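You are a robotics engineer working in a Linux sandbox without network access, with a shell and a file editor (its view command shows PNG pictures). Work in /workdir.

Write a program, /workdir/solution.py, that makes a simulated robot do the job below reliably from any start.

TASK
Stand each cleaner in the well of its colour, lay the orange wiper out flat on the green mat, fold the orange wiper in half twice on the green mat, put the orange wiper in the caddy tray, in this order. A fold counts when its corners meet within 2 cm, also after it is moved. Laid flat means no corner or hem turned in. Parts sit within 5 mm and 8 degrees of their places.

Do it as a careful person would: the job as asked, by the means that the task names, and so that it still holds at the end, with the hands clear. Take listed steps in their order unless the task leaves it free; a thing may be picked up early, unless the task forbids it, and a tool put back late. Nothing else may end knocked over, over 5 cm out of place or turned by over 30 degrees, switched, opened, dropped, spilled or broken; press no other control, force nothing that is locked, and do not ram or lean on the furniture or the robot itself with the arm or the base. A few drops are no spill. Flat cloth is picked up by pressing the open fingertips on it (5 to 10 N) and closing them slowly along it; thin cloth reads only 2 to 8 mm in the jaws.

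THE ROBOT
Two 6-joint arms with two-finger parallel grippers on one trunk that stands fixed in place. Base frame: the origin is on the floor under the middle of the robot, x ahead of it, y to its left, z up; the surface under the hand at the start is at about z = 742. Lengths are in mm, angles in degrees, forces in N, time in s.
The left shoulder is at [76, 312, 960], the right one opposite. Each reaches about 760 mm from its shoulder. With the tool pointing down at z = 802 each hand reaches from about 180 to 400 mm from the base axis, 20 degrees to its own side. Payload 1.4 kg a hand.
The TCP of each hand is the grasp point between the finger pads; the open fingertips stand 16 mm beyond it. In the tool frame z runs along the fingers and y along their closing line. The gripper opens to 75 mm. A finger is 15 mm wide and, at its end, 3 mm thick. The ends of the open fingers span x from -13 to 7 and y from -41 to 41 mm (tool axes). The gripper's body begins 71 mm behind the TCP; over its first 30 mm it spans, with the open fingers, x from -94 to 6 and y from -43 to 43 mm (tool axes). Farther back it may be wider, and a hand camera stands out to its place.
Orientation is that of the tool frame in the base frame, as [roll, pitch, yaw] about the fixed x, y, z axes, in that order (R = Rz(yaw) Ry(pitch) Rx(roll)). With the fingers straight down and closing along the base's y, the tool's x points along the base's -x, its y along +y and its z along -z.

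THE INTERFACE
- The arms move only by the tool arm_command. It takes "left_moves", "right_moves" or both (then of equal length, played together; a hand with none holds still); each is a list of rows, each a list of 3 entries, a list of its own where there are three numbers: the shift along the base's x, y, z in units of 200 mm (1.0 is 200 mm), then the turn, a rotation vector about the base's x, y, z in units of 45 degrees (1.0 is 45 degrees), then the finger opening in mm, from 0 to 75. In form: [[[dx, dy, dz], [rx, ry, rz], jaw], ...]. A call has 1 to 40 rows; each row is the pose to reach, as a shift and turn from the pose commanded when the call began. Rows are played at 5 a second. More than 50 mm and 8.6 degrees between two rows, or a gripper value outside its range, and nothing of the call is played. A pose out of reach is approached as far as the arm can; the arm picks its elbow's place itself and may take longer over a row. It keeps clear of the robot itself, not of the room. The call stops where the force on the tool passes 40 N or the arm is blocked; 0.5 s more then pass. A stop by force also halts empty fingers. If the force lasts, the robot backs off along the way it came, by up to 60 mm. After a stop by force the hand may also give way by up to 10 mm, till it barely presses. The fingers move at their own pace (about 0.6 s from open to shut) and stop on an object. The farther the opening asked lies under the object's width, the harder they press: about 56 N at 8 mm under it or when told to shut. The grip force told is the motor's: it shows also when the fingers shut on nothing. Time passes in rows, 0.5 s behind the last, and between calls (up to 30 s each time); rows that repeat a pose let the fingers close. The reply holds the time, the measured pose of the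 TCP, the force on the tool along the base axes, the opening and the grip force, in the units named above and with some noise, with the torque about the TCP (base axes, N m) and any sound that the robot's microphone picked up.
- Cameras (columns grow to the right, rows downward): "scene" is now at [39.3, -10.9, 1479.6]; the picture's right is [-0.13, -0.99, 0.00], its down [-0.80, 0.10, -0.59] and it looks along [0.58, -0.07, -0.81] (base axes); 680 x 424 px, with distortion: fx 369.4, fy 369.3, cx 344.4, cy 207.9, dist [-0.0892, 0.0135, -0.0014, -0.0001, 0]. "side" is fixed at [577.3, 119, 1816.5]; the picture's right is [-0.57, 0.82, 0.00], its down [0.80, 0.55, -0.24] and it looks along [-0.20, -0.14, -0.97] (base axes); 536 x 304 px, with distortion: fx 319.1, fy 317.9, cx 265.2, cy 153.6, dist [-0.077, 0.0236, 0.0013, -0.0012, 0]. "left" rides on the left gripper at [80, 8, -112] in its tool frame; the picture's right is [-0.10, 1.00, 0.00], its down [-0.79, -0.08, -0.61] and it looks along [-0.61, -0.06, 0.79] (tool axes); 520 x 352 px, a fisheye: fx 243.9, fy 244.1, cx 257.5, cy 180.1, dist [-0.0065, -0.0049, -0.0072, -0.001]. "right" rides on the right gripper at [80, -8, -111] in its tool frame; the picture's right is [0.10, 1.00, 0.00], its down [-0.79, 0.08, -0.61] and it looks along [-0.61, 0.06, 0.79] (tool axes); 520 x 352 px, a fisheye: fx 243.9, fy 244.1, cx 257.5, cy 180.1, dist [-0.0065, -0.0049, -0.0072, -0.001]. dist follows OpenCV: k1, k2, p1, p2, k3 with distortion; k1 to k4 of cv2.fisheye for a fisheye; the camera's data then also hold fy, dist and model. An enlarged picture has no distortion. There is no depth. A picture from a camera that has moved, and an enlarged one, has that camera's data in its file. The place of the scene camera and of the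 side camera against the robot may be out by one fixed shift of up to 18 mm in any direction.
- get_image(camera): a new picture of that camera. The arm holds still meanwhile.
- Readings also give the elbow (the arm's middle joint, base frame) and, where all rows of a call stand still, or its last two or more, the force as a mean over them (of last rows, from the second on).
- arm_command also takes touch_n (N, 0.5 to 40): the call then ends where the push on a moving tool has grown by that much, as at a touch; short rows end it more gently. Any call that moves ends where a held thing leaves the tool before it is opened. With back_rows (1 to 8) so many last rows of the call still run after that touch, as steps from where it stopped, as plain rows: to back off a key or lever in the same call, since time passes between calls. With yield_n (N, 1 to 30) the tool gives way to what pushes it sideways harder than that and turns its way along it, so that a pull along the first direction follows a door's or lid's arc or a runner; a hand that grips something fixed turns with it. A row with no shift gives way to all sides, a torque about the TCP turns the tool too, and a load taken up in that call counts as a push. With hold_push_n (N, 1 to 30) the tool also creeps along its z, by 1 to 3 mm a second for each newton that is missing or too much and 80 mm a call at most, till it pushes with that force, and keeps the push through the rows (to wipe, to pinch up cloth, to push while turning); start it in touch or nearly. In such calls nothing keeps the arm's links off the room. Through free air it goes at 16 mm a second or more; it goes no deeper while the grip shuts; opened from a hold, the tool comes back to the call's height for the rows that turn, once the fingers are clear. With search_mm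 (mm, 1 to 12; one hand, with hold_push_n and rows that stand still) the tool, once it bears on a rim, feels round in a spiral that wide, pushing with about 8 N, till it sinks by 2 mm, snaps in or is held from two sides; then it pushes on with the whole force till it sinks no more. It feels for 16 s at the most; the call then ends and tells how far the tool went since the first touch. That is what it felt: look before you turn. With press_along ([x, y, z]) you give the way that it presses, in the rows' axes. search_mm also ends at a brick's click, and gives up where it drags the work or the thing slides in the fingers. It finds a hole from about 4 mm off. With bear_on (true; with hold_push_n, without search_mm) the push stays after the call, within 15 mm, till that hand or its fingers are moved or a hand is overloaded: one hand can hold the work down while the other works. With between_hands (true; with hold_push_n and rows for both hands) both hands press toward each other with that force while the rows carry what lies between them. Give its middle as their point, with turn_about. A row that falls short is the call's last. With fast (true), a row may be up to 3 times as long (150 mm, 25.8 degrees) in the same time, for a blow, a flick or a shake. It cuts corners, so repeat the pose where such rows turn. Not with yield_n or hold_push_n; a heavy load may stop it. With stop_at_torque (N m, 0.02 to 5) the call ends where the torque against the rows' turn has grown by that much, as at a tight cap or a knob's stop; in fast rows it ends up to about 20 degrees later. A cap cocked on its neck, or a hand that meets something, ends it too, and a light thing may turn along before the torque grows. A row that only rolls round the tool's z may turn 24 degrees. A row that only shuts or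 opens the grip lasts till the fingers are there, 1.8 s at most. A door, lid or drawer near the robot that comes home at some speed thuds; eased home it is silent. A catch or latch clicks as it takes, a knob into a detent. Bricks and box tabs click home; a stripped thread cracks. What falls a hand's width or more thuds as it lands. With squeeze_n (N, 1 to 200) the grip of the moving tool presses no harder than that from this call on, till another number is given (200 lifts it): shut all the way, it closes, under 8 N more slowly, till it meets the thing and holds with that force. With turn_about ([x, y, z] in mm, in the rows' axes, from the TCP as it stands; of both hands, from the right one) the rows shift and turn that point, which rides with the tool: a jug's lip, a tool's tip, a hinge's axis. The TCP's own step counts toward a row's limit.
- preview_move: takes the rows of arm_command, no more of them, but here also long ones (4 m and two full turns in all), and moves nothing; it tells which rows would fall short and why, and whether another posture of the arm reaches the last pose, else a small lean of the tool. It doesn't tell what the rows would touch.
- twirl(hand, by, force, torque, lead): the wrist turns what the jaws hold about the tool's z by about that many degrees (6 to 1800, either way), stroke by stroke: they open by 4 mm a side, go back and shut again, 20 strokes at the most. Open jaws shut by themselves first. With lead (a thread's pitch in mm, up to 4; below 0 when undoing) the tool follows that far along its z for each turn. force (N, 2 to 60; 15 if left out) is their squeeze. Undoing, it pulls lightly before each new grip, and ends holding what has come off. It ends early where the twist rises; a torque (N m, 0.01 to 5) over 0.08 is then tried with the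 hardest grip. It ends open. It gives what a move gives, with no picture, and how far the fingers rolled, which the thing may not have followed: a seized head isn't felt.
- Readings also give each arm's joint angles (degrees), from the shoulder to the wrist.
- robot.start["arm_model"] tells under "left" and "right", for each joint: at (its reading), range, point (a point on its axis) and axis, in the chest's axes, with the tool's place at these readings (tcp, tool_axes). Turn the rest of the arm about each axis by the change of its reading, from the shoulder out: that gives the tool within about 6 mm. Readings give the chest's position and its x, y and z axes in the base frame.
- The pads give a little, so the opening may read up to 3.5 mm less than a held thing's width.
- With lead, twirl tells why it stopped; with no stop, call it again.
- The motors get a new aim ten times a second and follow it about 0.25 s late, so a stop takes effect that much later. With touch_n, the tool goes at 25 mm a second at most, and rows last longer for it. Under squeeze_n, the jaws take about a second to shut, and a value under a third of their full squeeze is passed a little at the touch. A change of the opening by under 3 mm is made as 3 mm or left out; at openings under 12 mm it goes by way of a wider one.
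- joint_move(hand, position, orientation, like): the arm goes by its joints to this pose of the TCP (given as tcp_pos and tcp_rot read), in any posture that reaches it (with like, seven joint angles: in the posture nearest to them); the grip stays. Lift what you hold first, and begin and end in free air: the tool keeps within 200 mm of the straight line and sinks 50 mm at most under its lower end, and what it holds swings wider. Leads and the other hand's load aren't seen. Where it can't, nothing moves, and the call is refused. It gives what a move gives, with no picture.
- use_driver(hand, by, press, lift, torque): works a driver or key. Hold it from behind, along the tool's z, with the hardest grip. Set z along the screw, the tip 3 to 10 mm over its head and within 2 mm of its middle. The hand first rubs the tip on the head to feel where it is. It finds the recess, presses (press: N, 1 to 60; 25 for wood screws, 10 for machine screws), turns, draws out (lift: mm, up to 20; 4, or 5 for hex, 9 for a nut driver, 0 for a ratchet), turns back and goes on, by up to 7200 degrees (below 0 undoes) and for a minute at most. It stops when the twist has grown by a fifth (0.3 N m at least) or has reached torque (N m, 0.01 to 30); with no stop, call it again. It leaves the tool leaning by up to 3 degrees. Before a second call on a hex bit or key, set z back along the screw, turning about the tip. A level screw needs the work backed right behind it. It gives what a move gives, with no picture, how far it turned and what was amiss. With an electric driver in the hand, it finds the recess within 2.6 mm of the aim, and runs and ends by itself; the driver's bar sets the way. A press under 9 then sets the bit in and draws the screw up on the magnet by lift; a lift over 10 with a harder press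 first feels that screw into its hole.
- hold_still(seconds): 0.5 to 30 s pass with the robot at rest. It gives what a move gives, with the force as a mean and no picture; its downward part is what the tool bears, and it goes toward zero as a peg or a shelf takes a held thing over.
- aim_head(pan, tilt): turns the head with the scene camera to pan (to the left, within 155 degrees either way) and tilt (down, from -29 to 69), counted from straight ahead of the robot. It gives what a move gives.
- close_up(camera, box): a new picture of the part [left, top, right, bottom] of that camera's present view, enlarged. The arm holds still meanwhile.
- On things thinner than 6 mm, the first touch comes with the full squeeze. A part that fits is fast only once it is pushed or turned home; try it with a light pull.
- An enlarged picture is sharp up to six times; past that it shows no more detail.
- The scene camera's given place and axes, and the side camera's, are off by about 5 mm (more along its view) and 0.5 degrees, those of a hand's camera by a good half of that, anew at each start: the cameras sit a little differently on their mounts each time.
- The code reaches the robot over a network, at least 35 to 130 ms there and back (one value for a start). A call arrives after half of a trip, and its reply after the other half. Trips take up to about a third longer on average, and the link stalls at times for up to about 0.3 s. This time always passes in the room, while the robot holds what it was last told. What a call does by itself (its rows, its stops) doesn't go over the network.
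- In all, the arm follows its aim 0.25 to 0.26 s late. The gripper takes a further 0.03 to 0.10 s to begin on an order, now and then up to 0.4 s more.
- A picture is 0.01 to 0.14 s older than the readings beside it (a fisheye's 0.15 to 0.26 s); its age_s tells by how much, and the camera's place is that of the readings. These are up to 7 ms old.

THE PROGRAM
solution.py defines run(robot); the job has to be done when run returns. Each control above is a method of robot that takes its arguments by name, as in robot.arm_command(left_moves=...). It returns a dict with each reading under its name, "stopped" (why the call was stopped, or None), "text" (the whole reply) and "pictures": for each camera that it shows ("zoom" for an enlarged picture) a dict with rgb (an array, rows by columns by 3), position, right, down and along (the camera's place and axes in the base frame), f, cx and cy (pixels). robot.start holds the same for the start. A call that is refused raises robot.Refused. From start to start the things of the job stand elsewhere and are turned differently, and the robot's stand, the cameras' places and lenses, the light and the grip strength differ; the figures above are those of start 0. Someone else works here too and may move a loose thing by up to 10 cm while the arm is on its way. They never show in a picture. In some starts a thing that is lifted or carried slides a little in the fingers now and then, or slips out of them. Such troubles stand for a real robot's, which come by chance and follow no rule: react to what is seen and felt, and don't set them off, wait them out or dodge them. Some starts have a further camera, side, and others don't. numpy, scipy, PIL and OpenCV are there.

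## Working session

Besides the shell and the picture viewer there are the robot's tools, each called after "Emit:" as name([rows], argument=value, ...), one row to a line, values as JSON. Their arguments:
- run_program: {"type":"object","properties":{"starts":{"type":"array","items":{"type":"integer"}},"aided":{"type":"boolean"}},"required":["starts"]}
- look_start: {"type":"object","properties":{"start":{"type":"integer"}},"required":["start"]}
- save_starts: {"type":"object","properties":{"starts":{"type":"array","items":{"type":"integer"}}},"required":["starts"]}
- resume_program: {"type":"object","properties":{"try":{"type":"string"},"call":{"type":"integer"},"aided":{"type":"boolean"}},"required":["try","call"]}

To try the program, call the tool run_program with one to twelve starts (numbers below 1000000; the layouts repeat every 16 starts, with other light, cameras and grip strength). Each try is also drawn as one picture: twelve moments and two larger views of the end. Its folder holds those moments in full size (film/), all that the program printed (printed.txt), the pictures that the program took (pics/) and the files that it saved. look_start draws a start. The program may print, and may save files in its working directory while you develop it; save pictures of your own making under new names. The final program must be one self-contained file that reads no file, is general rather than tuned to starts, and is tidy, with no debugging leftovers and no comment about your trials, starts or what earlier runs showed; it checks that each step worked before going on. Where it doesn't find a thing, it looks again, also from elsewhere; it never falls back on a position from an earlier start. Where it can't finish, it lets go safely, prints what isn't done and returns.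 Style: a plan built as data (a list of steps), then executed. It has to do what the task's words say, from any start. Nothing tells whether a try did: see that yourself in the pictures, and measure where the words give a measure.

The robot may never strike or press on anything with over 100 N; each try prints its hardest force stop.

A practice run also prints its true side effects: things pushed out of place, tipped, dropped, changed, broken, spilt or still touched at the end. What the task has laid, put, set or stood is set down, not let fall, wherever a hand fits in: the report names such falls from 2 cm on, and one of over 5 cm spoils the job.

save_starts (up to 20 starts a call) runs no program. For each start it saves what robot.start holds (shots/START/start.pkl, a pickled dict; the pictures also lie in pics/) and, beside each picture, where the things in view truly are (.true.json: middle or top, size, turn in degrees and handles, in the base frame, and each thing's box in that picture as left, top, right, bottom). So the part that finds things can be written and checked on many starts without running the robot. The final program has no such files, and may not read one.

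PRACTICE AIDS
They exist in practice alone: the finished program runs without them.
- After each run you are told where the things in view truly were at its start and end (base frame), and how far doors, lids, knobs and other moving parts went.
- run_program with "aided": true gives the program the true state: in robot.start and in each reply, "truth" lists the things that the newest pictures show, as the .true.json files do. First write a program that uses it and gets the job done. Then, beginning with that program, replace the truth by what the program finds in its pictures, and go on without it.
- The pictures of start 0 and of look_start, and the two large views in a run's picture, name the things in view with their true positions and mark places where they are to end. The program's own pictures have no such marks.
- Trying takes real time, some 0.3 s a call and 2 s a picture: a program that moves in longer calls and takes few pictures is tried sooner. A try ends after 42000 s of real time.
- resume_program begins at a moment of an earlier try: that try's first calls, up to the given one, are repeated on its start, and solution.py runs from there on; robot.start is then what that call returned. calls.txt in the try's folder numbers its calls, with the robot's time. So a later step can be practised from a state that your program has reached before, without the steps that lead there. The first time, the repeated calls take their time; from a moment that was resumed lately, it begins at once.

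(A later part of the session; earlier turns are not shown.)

```bash
cd /workdir && cat src/10_geometry.py src/20_rig.py
```

```text
"""Stand four cleaners in their wells, then spread, fold and stow a wiper.

Lengths are in mm and angles in degrees. Places are given in a frame that is
the robot's base frame as the scene camera sees it, levelled on the green mat.
"""
import functools
import itertools
from collections import namedtuple

import cv2
import numpy as np
from scipy import ndimage, optimize
from scipy.spatial.transform import Rotation

HANDS = ("left", "right")
OTHER = {"left": "right", "right": "left"}
SIDE = {"left": 1.0, "right": -1.0}
UP = np.array([0.0, 0.0, 1.0])

MAT_Z, MAT_SIZE = 742.0, 381.0
TABLE_Z = 740.0
WIPER_SIZE = 296.0
FINGERTIP = np.array([0.0, 0.0, 14.0])

Pose = namedtuple("Pose", "pos rot")


class Trouble(Exception):
    """A step did not work out."""


# ---------------------------------------------------------------- geometry

def vec(*parts):
    return np.hstack(parts).astype(float)


def length(v):
    return np.linalg.norm(v, axis=-1)


def unit(v):
    return v / np.maximum(length(v), 1e-9)[..., None]


def heading(v):
    return np.degrees(np.arctan2(v[..., 1], v[..., 0]))


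def toward(angle):
    angle = np.radians(angle)
    return np.stack([np.cos(angle), np.sin(angle)], axis=-1)


def leftward(v):
    return np.stack([-v[..., 1], v[..., 0]], axis=-1)


def wrap(angle, period=360.0):
    return (angle + period / 2) % period - period / 2


def at_height(xy, z):
    xy = np.asarray(xy, float)[..., :2]
    return np.concatenate([xy, np.broadcast_to(z, xy.shape[:-1])[..., None]], axis=-1)


def turn(rotvec):
    shape = np.shape(rotvec)[:-1] + (3, 3)
    return Rotation.from_rotvec(np.reshape(rotvec, (-1, 3)), degrees=True).as_matrix().reshape(shape)


def turn_between(start, end):
    return Rotation.from_matrix(end @ start.T).as_rotvec(degrees=True)


def tool(azimuth, lean):
    """Tool axes with a level closing line and the fingers leaning toward azimuth."""
    angles = np.stack(np.broadcast_arrays(azimuth, np.negative(lean)), axis=-1)
    return Rotation.from_euler("ZY", angles, degrees=True).as_matrix() * [-1.0, 1.0, -1.0]


def tip_pose(point, rot):
    """The pose that puts the fingertips at a point."""
    return Pose(point - rot @ FINGERTIP, rot)


def tip_of(pose):
    return pose.pos + pose.rot @ FINGERTIP


def stacked(poses):
    return Pose(*map(np.array, zip(*poses)))


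def shifted(pose, shift):
    return Pose(pose.pos + shift, pose.rot)


def between(start, end, share):
    return Pose(start.pos + share * (end.pos - start.pos),
                turn(share * turn_between(start.rot, end.rot)) @ start.rot)


# --------------------------------------------------------- arm and gripper

class Arm:
    """The joints of one arm, and how far the hand truly lies from its readings."""

    LIMITS = np.array([[-110.0, -60, 26, -88, -70, -118], [110, 118, 170, 88, 70, 118]])
    SAG = vec(0, 0.065, 0.1, 0.25, 0.7, 0)  # degrees for each N m that a joint bears
    # The errors are: six joint zeros, shift and tilt of the base, turn and shift of the camera.
    USUAL_ERRORS = vec(0, -0.6, 0.3, np.zeros(6), 0.1, -0.7, np.zeros(6))
    ERROR_SPREAD = vec(0.5, 0.5, 0.5, 1.3, 1.5, 3, 5, 5, 5, 0.2, 0.3, 0.3, 0.3, 0.3, 2.8, 2.8, 2.8)

    def __init__(self, hand):
        self.base = vec(60, 300 * SIDE[hand], 960)
        self.errors = self.USUAL_ERRORS

    def bearing(self, point):
        return heading(point[..., :2] - self.base[:2])

    def angles(self, pose):
        """Joint angles, from the base to the wrist, for one pose or an array of them."""
        upper_arm, forearm = 264.0, np.hypot(245.0, 60.0)
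        wrist = pose.pos - pose.rot @ vec(44.0, 0.0, 166.3) - self.base
        swing = heading(wrist)
        hand = turn(-np.multiply.outer(swing, UP)) @ pose.rot * [-1, 1, -1]
        pitch = np.arctan2(hand[..., 0, 2], hand[..., 2, 2])
        out = length(wrist[..., :2]) - 20.0 + 74.0 * np.sin(pitch)
        rise = wrist[..., 2] + 74.0 * np.cos(pitch)
        bend = np.arccos(np.clip((out ** 2 + rise ** 2 - upper_arm ** 2 - forearm ** 2)
                                 / (2 * upper_arm * forearm), -1, 1))
        shoulder = np.arctan2(out, rise) - np.arctan2(forearm * np.sin(bend), upper_arm + forearm * np.cos(bend))
        elbow = bend + np.arctan2(60.0, 245.0)
        return np.degrees(np.stack([np.radians(swing), shoulder, elbow, pitch + np.pi - shoulder - elbow,
                                    -np.arcsin(np.clip(hand[..., 1, 2], -1, 1)),
                                    np.arctan2(hand[..., 1, 0], hand[..., 1, 1])], axis=-1))

    def links(self, angles):
        """Axis and place of each joint, and the pose of the tool."""
        axes, places, place, rot = [], [], self.base, np.eye(3)
        chain = ((2, (20, 0, 0)), (1, (0, 0, 264)), (1, (-60, 0, 245)),
                 (1, (0, 0, -74)), (0, (0, 0, 0)), (2, (-44, 0, -166.3)))
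        for angle, (axis, link) in zip(angles - [0, 0, 0, 180, 0, 0], chain):
            axes.append(rot[:, axis])
            places.append(place)
            rot = rot @ turn(angle * np.eye(3)[axis])
            place = place + rot @ link
        return np.array(axes), np.array(places), Pose(place, rot * [-1, 1, -1])

    def slack(self, angles):
        """How far the joints stand from their readings."""
        axes, places, pose = self.links(angles)
        centres = np.vstack([(places[1:4] + places[2:5]) / 2,
                             places[4] + [[0, 0, 30], [15, 0, 90]] @ pose.rot.T])
        moments = np.cross(centres - places[:, None], -0.00981 * UP) * vec(1.2, 1.0, 0.4, 0.4, 0.7)[:, None]
        return self.errors[:6] + self.SAG * np.triu(np.einsum("jmk,jk->jm", moments, axes), -1).sum(axis=1)

    def true(self, read):
        angles, tilt = self.angles(read), turn(vec(self.errors[9:11], 0))
        pose = self.links(angles + self.slack(angles))[2]
        return Pose(self.base + self.errors[6:9] + tilt @ (pose.pos - self.base), tilt @ pose.rot)

    def true_angles(self, pose):
        tilt = turn(vec(self.errors[9:11], 0))
        return self.angles(Pose(self.base + (pose.pos - self.base - self.errors[6:9]) @ tilt, tilt.T @ pose.rot))

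    def told(self, pose):
        """What the arm has to read for the hand to be truly at this pose."""
        angles = self.true_angles(pose)
        return self.links(angles - self.slack(angles))[2]

    def room(self, pose):
        """Degrees left to the nearest joint limit; below 0 if out of reach."""
        angles = self.true_angles(pose) - self.errors[:6]
        return np.minimum(angles - self.LIMITS[0], self.LIMITS[1] - angles).min(axis=-1)

    def camera(self, read, mount):
        """The true pose of a camera that is said to sit at mount in the tool frame."""
        pose = self.true(read)
        return Pose(pose.pos + pose.rot @ (mount.pos + self.errors[14:]),
                    pose.rot @ turn(self.errors[11:14]) @ mount.rot)

    def swing_to(self, start, end, count=8):
        """Poses on the way that turns all joints evenly."""
        first, last = self.angles(start), self.angles(end)
        return [self.links(first + (last - first) * k / count)[2] for k in range(1, count)] + [end]


def gripper_points(opening):
    """Points on the surface of the hand, in the tool frame."""
    points = []
    for z, back, thick in ((15, -8, 3), (5, -13, 4), (-5, -21, 7), (-16, -30, 10), (-28, -41, 15),
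                           (-39, -55, 22), (-48, -72, 29), (-55, -95, 31), (-70, -95, 31)):
        for x in np.linspace(back, 7, 2 + int(-back / 14)):
            points += [(x, side * (opening / 2 + out), z)
                       for side in (-1, 1) for out in np.linspace(0, thick, 2 + thick // 16)]
    points += itertools.product(np.linspace(-94, 6, 8), np.linspace(-46, 46, 7), (-64, -88))
    for z in (-105, -125, -145, -170, -200, -240):
        points += [(*(vec(-44, 0) + 32 * toward(angle)), z) for angle in range(0, 360, 30)]
    points += itertools.product((-120, -95), (-30, 0, 30), (-138, -170, -200))
    points += [(x, 0, -118) for x in range(0, 70, 14)]
    points += itertools.product((66, 84, 102), (-22, 0, 22), (-102, -120, -138))
    return np.array(points, float)


class Post(namedtuple("Post", "centre radius top")):
    """An upright cylinder that stands on the table."""

    def distance(self, points):
        flat = np.sqrt((points[..., 0] - self.centre[0]) ** 2 + (points[..., 1] - self.centre[1]) ** 2)
        return outside(flat - self.radius, points[..., 2] - self.top)


class Block(namedtuple("Block", "centre yaw half bottom top")):
    """An upright box."""

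    def distance(self, points):
        (cos, sin), x, y = toward(self.yaw), points[..., 0] - self.centre[0], points[..., 1] - self.centre[1]
        flat = outside(abs(x * cos + y * sin) - self.half[0], abs(y * cos - x * sin) - self.half[1])
        return outside(flat, np.maximum(points[..., 2] - self.top, self.bottom - points[..., 2]))


class Wall(namedtuple("Wall", "point normal")):
    """An upright plane; the free side is the one that the normal points to."""

    def distance(self, points):
        return (points[..., :2] - self.point) @ self.normal


def walls_between(tips):
    """For each hand, a wall half way to the other hand's fingertips, if that hand is at work too."""
    return {hand: [Wall((tip + tips[OTHER[hand]])[:2] / 2, unit((tip - tips[OTHER[hand]])[:2]))]
            if len(tips) > 1 else [] for hand, tip in tips.items()}


def outside(a, b):
    return np.sqrt(np.maximum(a, 0) ** 2 + np.maximum(b, 0) ** 2) + np.minimum(np.maximum(a, b), 0)


def placed(pose, points):
    """Where points of the tool are, for one pose or an array of them."""
    return points @ np.swapaxes(pose.rot, -1, -2) + pose.pos[..., None, :]


def clearance(pose, points, obstacles):
    """The least distance from points of the tool to the obstacles, for one pose or an array of them."""
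    cloud = placed(pose, points)
    return np.min([thing.distance(cloud).min(axis=-1) for thing in obstacles], axis=0)


ROBOT_BODY = {"shelf": Block(vec(0, 0), 0.0, (170.0, 410.0), 805.0, 865.0),
              "left shoulder": Post(vec(60, 300), 76.0, 1030.0), "right shoulder": Post(vec(60, -300), 76.0, 1030.0)}
TABLE = Block(vec(0, 0), 0.0, (2000.0, 2000.0), 0.0, MAT_Z)


# ------------------------------------------------------- cameras and motion

class Picture:
    """A picture together with the place and lens of its camera."""

    def __init__(self, data):
        self.rgb = data["rgb"]
        self.pos = np.array(data["position"], float)
        axes = np.array([data["right"], data["down"], data["along"]], float).T
        self.rot = Rotation.from_matrix(axes).as_matrix()
        self.lens = np.array([[data["f"], 0, data["cx"]], [0, data.get("fy", data["f"]), data["cy"]], [0, 0, 1.0]])
        self.dist = np.array(data["dist"], float) if "dist" in data else np.zeros(5)
        self.fisheye = data.get("model") == "fisheye"
        self.size = vec(self.rgb.shape[1], self.rgb.shape[0])

    def pixels(self, points):
        x, y, z = np.moveaxis((np.asarray(points, float) - self.pos) @ self.rot, -1, 0)
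        if self.fisheye:
            off = np.maximum(np.hypot(x, y), 1e-9)
            angle = np.minimum(np.arctan2(off, z), 1.3)
            scale = angle * np.polyval(vec(self.dist[::-1], 1), angle ** 2) / off
            x, y = x * scale, y * scale
        else:
            k1, k2, p1, p2, k3 = self.dist
            x, y = x / np.maximum(z, 1e-3), y / np.maximum(z, 1e-3)
            r2 = x * x + y * y
            scale = np.polyval([k3, k2, k1, 1], np.minimum(r2, 2.5))
            x, y = (x * scale + 2 * p1 * x * y + p2 * (r2 + 2 * x * x),
                    y * scale + 2 * p2 * x * y + p1 * (r2 + 2 * y * y))
        return np.stack([x, y], axis=-1) * self.lens.diagonal()[:2] + self.lens[:2, 2]

    def rays(self, pixels):
        pixels = np.asarray(pixels, float)
        flat = pixels.reshape(-1, 1, 2)
        if self.fisheye:
            plane = cv2.fisheye.undistortPoints(flat, self.lens, self.dist)
        else:
            plane = cv2.undistortPointsIter(flat, self.lens, self.dist, None, None, (3, 20, 1e-6))
        return unit(at_height(plane.reshape(pixels.shape), 1.0)) @ self.rot.T

    def places(self, pixels, z):
        """Where the rays through these pixels come down to height z."""
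        return strike(self.pos, self.rays(pixels), z)

    def inside(self, pixels, margin=0):
        return np.all((pixels >= margin) & (pixels <= self.size - 1 - margin), axis=-1)


def strike(origin, rays, z):
    return origin[:2] + rays[..., :2] * ((z - origin[2]) / np.minimum(rays[..., 2], -1e-3))[..., None]


def sample(image, pixels):
    """Interpolated values of an image at any array of pixel places."""
    if image.ndim == 3:
        return np.stack([sample(image[..., k], pixels) for k in range(image.shape[2])], axis=-1)
    return ndimage.map_coordinates(image, [pixels[..., 1], pixels[..., 0]], np.float32, order=1, mode="nearest")


class Rig:
    """The robot, with the corrections found for its arms and its scene camera."""

    def __init__(self, robot):
        self.robot = robot
        self.state = dict(robot.start)
        self.arms = {hand: Arm(hand) for hand in HANDS}
        self.jaw = {hand: min(75.0, self.width(hand)) for hand in HANDS}
        self.scene_error = Pose(np.zeros(3), np.eye(3))
        self.lenses = dict(robot.start["pictures"])
        self.mounts = {hand: self.mount(hand, Picture(self.lenses[hand])) for hand in HANDS}

    def call(self, control, **arguments):
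        try:
            reply = getattr(self.robot, control)(**arguments)
        except self.robot.Refused as refusal:
            raise Trouble(f"{control} was refused: {refusal}") from None
        self.state.update(reply)
        return reply

    def reading(self, hand):
        return Pose(vec(self.state[hand + "_tcp_pos"]),
                    Rotation.from_euler("xyz", self.state[hand + "_tcp_rot"], degrees=True).as_matrix())

    def pose(self, hand):
        return self.arms[hand].true(self.reading(hand))

    def tip(self, hand):
        return tip_of(self.pose(hand))

    def width(self, hand):
        return self.state[hand + "_width"]

    def mount(self, hand, picture):
        read = self.reading(hand)
        return Pose((picture.pos - read.pos) @ read.rot, read.rot.T @ picture.rot)

    def placed(self, camera, data):
        picture = Picture(data)
        if camera == "scene":
            picture.pos, picture.rot = picture.pos + self.scene_error.pos, self.scene_error.rot @ picture.rot
        else:
            picture.pos, picture.rot = self.arms[camera].camera(self.reading(camera), self.mount(camera, picture))
        return picture

    def look(self, camera):
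        self.lenses[camera] = self.call("get_image", camera=camera)["pictures"][camera]
        return self.placed(camera, self.lenses[camera])

    def view(self, camera):
        """The geometry of a camera's whole view as it is now, without a new picture."""
        picture = self.placed(camera, self.lenses[camera])
        if camera != "scene":
            picture.pos, picture.rot = self.arms[camera].camera(self.reading(camera), self.mounts[camera])
        return picture

    def look_at(self, camera, points):
        """An enlarged picture that takes in these points."""
        view = self.view(camera)
        pixels = np.clip(view.pixels(points).reshape(-1, 2), 0, view.size)
        middle = (pixels.min(axis=0) + pixels.max(axis=0)) / 2
        half = np.minimum(np.maximum(np.ptp(pixels, axis=0) / 2 + 2, view.size / 12), view.size / 2)
        middle = np.clip(middle, half, view.size - half)
        box = [int(edge) for edge in vec(middle - half, middle + half)]
        return self.placed(camera, self.call("close_up", camera=camera, box=box)["pictures"]["zoom"])

    def wait(self, seconds):
        self.call("hold_still", seconds=seconds)

    def play(self, tracks, jaws=None, **options):
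        """Play one reading a row for each hand in tracks; tell why the motion stopped, if it did."""
        count = len(next(iter(tracks.values())))
        openings = {hand: np.broadcast_to((jaws or {}).get(hand, self.jaw[hand]), count) for hand in tracks}
        origins, done = {hand: self.reading(hand) for hand in tracks}, 0
        while done < count:
            rows = {hand: np.array([[(pose.pos - origins[hand].pos) / 200, turn_between(origins[hand].rot, pose.rot) / 45]
                                    for pose in track[done:done + 40]]) for hand, track in tracks.items()}
            # A call holds 40 rows at most, and its turn is kept well under half a circle.
            take = min(np.argmax(np.append(length(part[:, 1]) > 2.2, True)) for part in rows.values())
            stopped = self.call("arm_command", **options, **{
                hand + "_moves": [row.tolist() + [float(jaw)] for row, jaw in zip(part[:take], openings[hand][done:])]
                for hand, part in rows.items()})["stopped"]
            done += take
            origins = {hand: track[done - 1] for hand, track in tracks.items()}
            self.jaw.update({hand: float(openings[hand][done - 1]) for hand in tracks})
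            if stopped:
                return stopped
            for hand, goal in origins.items():
                if "hold_push_n" not in options and length(self.reading(hand).pos - goal.pos) > 38:
                    return f"the {hand} hand fell short"
        return None

    def try_move(self, routes, step=44.0, jaws=None, **options):
        """Lead the hands through their waypoints together, at up to step mm a row; tell why they stopped early."""
        routes = {hand: [self.reading(hand)] + [self.arms[hand].told(pose) for pose in
                                                (route if isinstance(route, list) else [route])]
                  for hand, route in routes.items()}
        legs = np.max([[max(length(b.pos - a.pos) / step, length(turn_between(a.rot, b.rot)) / 7.4, 1e-3)
                        for a, b in zip(route, route[1:])] for route in routes.values()], axis=0)
        ends = np.cumsum(vec(0, legs))
        pace = np.ones(int(np.ceil(ends[-1])) + (1 if ends[-1] > 2 else 0))
        pace[[0, -1]] = 0.5 if ends[-1] > 2 else 1.0
        marks = np.interp(np.cumsum(pace) / pace.sum() * ends[-1], ends, np.arange(len(ends)))
        leg = np.minimum(marks.astype(int), len(legs) - 1)
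        tracks = {hand: [between(route[k], route[k + 1], mark - k) for k, mark in zip(leg, marks)]
                  for hand, route in routes.items()}
        return self.play(tracks, jaws, **options)

    def move(self, routes, step=44.0, jaws=None, **options):
        stopped = self.try_move(routes, step, jaws, **options)
        if stopped:
            raise Trouble(f"a move ended early: {stopped}")

    def settle(self, poses, within=1.5):
        """Correct the hands till they rest at these poses."""
        for _ in range(4):
            if max(length(tip_of(pose) - self.tip(hand)) for hand, pose in poses.items()) < within:
                return
            self.move(poses, step=15)

    def stand(self, jaws, **options):
        """Play rows that stand still; jaws holds each hand's openings, one a row."""
        return self.play({hand: [self.reading(hand)] * len(row) for hand, row in jaws.items()}, jaws, **options)
```

```bash
cd /workdir && cat src/30_vision.py src/40_bench.py
```

```text
# ------------------------------------------------------------------- seeing

# Hue from, hue to and least saturation.
COLOURS = {"mat": (80, 185, 0.12), "orange": (15, 36, 0.5), "red": (-15, 15, 0.6), "blue": (195, 235, 0.45),
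           "green": (105, 160, 0.48), "yellow": (35.5, 58, 0.52)}


def hsv(rgb):
    shape = rgb.shape
    return cv2.cvtColor(np.float32(rgb).reshape(-1, 1, 3) / 255, cv2.COLOR_RGB2HSV).reshape(shape)


def coloured(rgb, colour):
    low, high, saturation = COLOURS[colour]
    hue, sat, value = np.moveaxis(hsv(rgb), -1, 0)
    return (abs(wrap(hue - (low + high) / 2)) < (high - low) / 2) & (sat > saturation) & (value > 0.14)


def mask_of(picture, colour):
    smooth = cv2.GaussianBlur(np.float32(picture.rgb), (0, 0), 0.8)
    return ndimage.binary_opening(coloured(smooth, colour))


def largest(mask):
    labels, count = ndimage.label(mask)
    return labels == 1 + np.argmax(np.bincount(labels.ravel(), minlength=count + 2)[1:])


def outline(mask):
    contours = cv2.findContours(np.uint8(mask), cv2.RETR_EXTERNAL, cv2.CHAIN_APPROX_NONE)[0]
    return max(contours, key=len)[:, 0].astype(float) if contours else np.zeros((0, 2))


def mat_border(picture):
    """Pixels on the line between the mat and the bare table."""
    border = outline(largest(mask_of(picture, "mat")))
    if len(border) < 100:
        return border[:0]
    normal = leftward(unit(np.roll(border, -3, axis=0) - np.roll(border, 3, axis=0)))
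    across = border[:, None] + normal[:, None] * np.arange(-4, 4.1, 0.25)[:, None]
    rgb = sample(picture.rgb, across)
    grey = rgb.mean(axis=-1)
    dark, light = grey[:, :4].mean(axis=1), grey[:, -4:].mean(axis=1)
    good = (light > dark + 35) & (rgb[:, -1, 2] > 0.72 * light) & picture.inside(border, 5)
    share = np.clip((grey - dark[:, None]) / np.maximum(light - dark, 1)[:, None], 0, 1)
    return (border + normal * (4.125 - 0.25 * share.sum(axis=1))[:, None])[good]


def mat_misfit(origin, rays, centre, yaw):
    """By what angle, in mrad, each ray misses the border of the mat."""
    place = strike(origin, rays, MAT_Z)
    offset, axis = place - centre, toward(yaw)
    miss = np.maximum(abs(offset @ axis), abs(offset @ leftward(axis))) - MAT_SIZE / 2
    return 1000 * miss / length(at_height(place, MAT_Z) - origin)


def robust_fit(misses, start, scales, prior=lambda x: (), weight=1.0):
    """Least squares in which misses beyond each of the scales in turn count less and less."""
    def residuals(x, scale):
        miss = misses(x)
        return vec(weight * scale * np.sign(miss) * np.sqrt(np.log1p((miss / scale) ** 2)), prior(x))

    for scale in scales:
        start = optimize.least_squares(residuals, start, args=(scale,), x_scale="jac", max_nfev=40).x
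    return start


def finger_end(brightness, near):
    """The pixel place of the topmost point of the dark finger that ends near this pixel."""
    grid = near + np.stack(np.meshgrid(np.arange(-22, 22.1, 0.25), np.arange(-20, 32.1, 0.25)), axis=-1)
    patch = sample(brightness, grid)
    dark = np.percentile(patch, 6)
    finger = largest(patch < dark + 0.35 * (np.percentile(patch, 55) - dark))
    return grid[finger][:12].mean(axis=0)


# ---------------------------------------------------------------- the bench

class Bench:
    """What is known about the things on the table, and safe ways among them."""

    TILTS = [at_height(tilt * toward(way), 0) for tilt in (0, 5, 10, 15, 21, 28, 35, 42, 50, 58, 66, 75, 85)
             for way in np.arange(0, 360, 20 if tilt else 360)]
    SWIVELS = np.outer((-70, -50, -35, -20, -10, 0, 10, 20, 35, 50, 70), UP)
    BENDS = (turn(TILTS)[:, None] @ turn(SWIVELS)).reshape(-1, 3, 3)
    BEND_COST = np.hypot(length(TILTS)[:, None], 1.3 * length(SWIVELS)).ravel()

    def __init__(self, rig):
        self.rig = rig
        self.mat, self.mat_yaw = None, 0.0
        self.things = dict(ROBOT_BODY)

    def on_mat(self, ahead, left):
        axis = toward(self.mat_yaw)
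        return self.mat + np.multiply.outer(ahead, axis) + np.multiply.outer(left, leftward(axis))

    def obstacles(self, but=()):
        return [thing for name, thing in self.things.items() if name not in but]

    def cheapest(self, poses, cost, opening, walls=(), gap=12.0):
        """Of an array of poses, the one of least cost that leaves a gap to everything, or None."""
        body = gripper_points(opening)
        order = np.argsort(cost)[:np.isfinite(cost).sum()]
        for part in np.split(order, np.arange(8, len(order), 64)):
            some = Pose(poses.pos[part], poses.rot[part])
            clear = np.minimum(clearance(some, body, [*self.obstacles(), *walls]),
                               clearance(some, body[body[:, 2] < -35], [TABLE]))
            if np.any(clear > gap):
                return Pose(*(field[np.argmax(clear > gap)] for field in some))
        return None

    def aloft(self, hand, tip, rot, room=9.0, walls=(), opening=20, after=None):
        """A pose with the fingertips at a point, turned from rot, and from the pose before, as little as can be."""
        poses = tip_pose(tip, self.BENDS @ rot)
        cost = self.BEND_COST + 15 * np.maximum(room - self.rig.arms[hand].room(poses), 0)
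        if after is not None:
            cost = cost + 0.7 * length(turn_between(after.rot, poses.rot))
        cost[cost > cost.min() + 120] = np.inf
        pose = (self.cheapest(poses, cost, opening, walls) or self.cheapest(poses, cost, opening, walls, gap=4)
                or self.cheapest(poses, cost, opening, gap=4))
        if pose is None:
            raise Trouble(f"the {hand} hand has no room at {np.round(tip)}")
        return pose

    def risk(self, poses, body, but):
        """How little room each of an array of poses leaves to the things on the table."""
        return np.maximum(28 - clearance(poses, body, self.obstacles(but)), 0) ** 2

    def way_up(self, hand, pose, height, body, but):
        """The pose at a height to which a straight way from this pose is the safest, and its risk."""
        arm, rise = self.rig.arms[hand], height - tip_of(pose)[2]
        if rise <= 0:
            return pose, 0.0
        shifts = at_height([back * toward(arm.bearing(pose.pos) + 180 + swerve) for swerve in (0, -45, 45)
                            for back in (0, 30, 60, 100, 140, 190, 240, -40, -80)], rise)
        ways = Pose(pose.pos + shifts[:, None] * np.linspace(0.125, 1, 8)[:, None], pose.rot)
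        reached = arm.room(ways).min(axis=1) > min(arm.room(pose), 5) - 1
        if not reached.any():
            return self.aloft(hand, at_height(tip_of(pose), height), pose.rot, 4), 300.0
        risk = (self.risk(Pose(ways.pos[reached], pose.rot), body, but).sum(axis=1)
                + 0.3 * length(shifts[reached, :2]))
        return shifted(pose, shifts[reached][np.argmin(risk)]), risk.min()

    def route(self, hand, goal, load=(), but=()):
        """Waypoints that lead up, across and down to the goal, clear of everything."""
        arm, now = self.rig.arms[hand], self.rig.pose(hand)
        body = np.vstack([gripper_points(60), *load])
        best = np.inf, None
        for height in range(830, 1011, 30):
            (first, up), (last, down) = (self.way_up(hand, pose, height, body, but) for pose in (now, goal))
            across = arm.swing_to(first, last, count=20)
            low = np.maximum(70 - clearance(stacked(across[:-1]), body, [TABLE]), 0) ** 2
            risk = (self.risk(stacked(across), body, but).sum() + low.sum()) * 2 + up + down + (height - 830)
            if risk < best[0]:
                best = risk, [first] + across + [goal]
            if best[0] <= height - 800:
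                break
        return best[1]

    def travel(self, goals, jaws=None):
        self.rig.move({hand: self.route(hand, goal) for hand, goal in goals.items()}, jaws=jaws)

    def park(self, *hands):
        """Raise the hands and draw them aside, out of the scene camera's way."""
        self.travel({hand: Pose(vec(300, 490 * SIDE[hand], 960), tool(0, 0)) for hand in hands})

    def find_mat(self):
        """Turn the head to the mat, find its place and level the scene camera on it."""
        rig = self.rig
        picture = Picture(rig.lenses["scene"])
        for pan in (None, 0, -35, 35):
            if pan is not None:
                rig.call("aim_head", pan=pan, tilt=58)
                picture = rig.look("scene")
            border = mat_border(picture)
            if len(border) > 100:
                break
        else:
            raise Trouble("the green mat is not to be seen")
        rough = np.median(picture.places(border, MAT_Z), axis=0)
        rig.call("aim_head", pan=float(heading(rough + [100, 100])), tilt=58)
        picture = rig.look("scene")
        rays = picture.rays(mat_border(picture))
        centre, _, yaw = cv2.minAreaRect(np.float32(strike(picture.pos, rays, MAT_Z)))

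        def misses(x):
            return mat_misfit(picture.pos + UP * x[3], rays @ turn(vec(x[4:], 0)).T, x[:2], x[2])

        x = robust_fit(misses, vec(centre, wrap(yaw, 90), 0, 0, 0), (20, 1.5), lambda x: vec(x[3] / 30, x[4:] * 3))
        if np.median(abs(misses(x))) > 1.5:
            raise Trouble("the green mat does not have the outline it should")
        self.mat, self.mat_yaw = x[:2], x[2]
        rig.scene_error = Pose(UP * x[3], turn(vec(x[4:], 0)))

    def true_arm(self, hand):
        """Find how far a hand lies from its readings, by its camera's views of the mat and of its own fingers."""
        rig, arm, views, brightness = self.rig, self.rig.arms[hand], [], 0
        for swerve, lean, height in ((55, 25, 930), (35, -5, 990), (5, 32, 935), (-10, 0, 930),
                                     (-35, 25, 990), (-60, 0, 950)):
            azimuth = arm.bearing(self.mat) + swerve * SIDE[hand]
            back = min((height - 640) * np.tan(np.radians(lean + 24)) - 90, 160)
            spot = self.mat - back * toward(azimuth)
            spot[0] = np.clip(spot[0], 270 + lean, 450)
            self.travel({hand: self.aloft(hand, at_height(spot, height), tool(azimuth, lean))}, {hand: 75})
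            picture = Picture(rig.call("get_image", camera=hand)["pictures"][hand])
            brightness = np.maximum(brightness, picture.rgb.max(axis=-1))
            border = mat_border(picture)[::3]
            if len(border) > 40:
                views.append((rig.reading(hand), rig.mount(hand, picture), picture.rays(border) @ picture.rot))
        if len(views) < 3:
            raise Trouble(f"the {hand} hand's camera does not show the mat")
        picture.pos, picture.rot = mount = rig.mount(hand, picture)
        ends = np.array([vec(5, side * (rig.width(hand) / 2 + 2.5), 16) for side in (-1, 1)])
        seen = np.array([finger_end(brightness, near) for near in picture.pixels(ends)])
        KEEP('calib_' + hand, dict(views=views, brightness=brightness, picture=picture.__dict__, ends=ends, seen=seen, mat=self.mat, yaw=self.mat_yaw))

        def misses(x):
            arm.errors = Arm.USUAL_ERRORS + x * Arm.ERROR_SPREAD
            cameras = [(arm.camera(read, mount), rays) for read, mount, rays in views]
            return vec(*[mat_misfit(eye.pos, rays @ eye.rot.T, self.mat, self.mat_yaw) for eye, rays in cameras])

        def prior(x):
            errors = x * Arm.ERROR_SPREAD
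            picture.pos, picture.rot = mount.pos + errors[14:], turn(errors[11:14]) @ mount.rot
            return vec(x, (picture.pixels(ends) - seen).ravel() / 0.7)

        x = robust_fit(misses, np.zeros(len(Arm.ERROR_SPREAD)), (60, 15, 4), prior, weight=1 / 12)
        LOG(hand, len(views), 'errors', x, np.median(abs(misses(x))))
        if np.median(abs(misses(x))) > 4:
            raise Trouble(f"the {hand} hand's pictures do not agree with its readings")
        self.park(hand)
```

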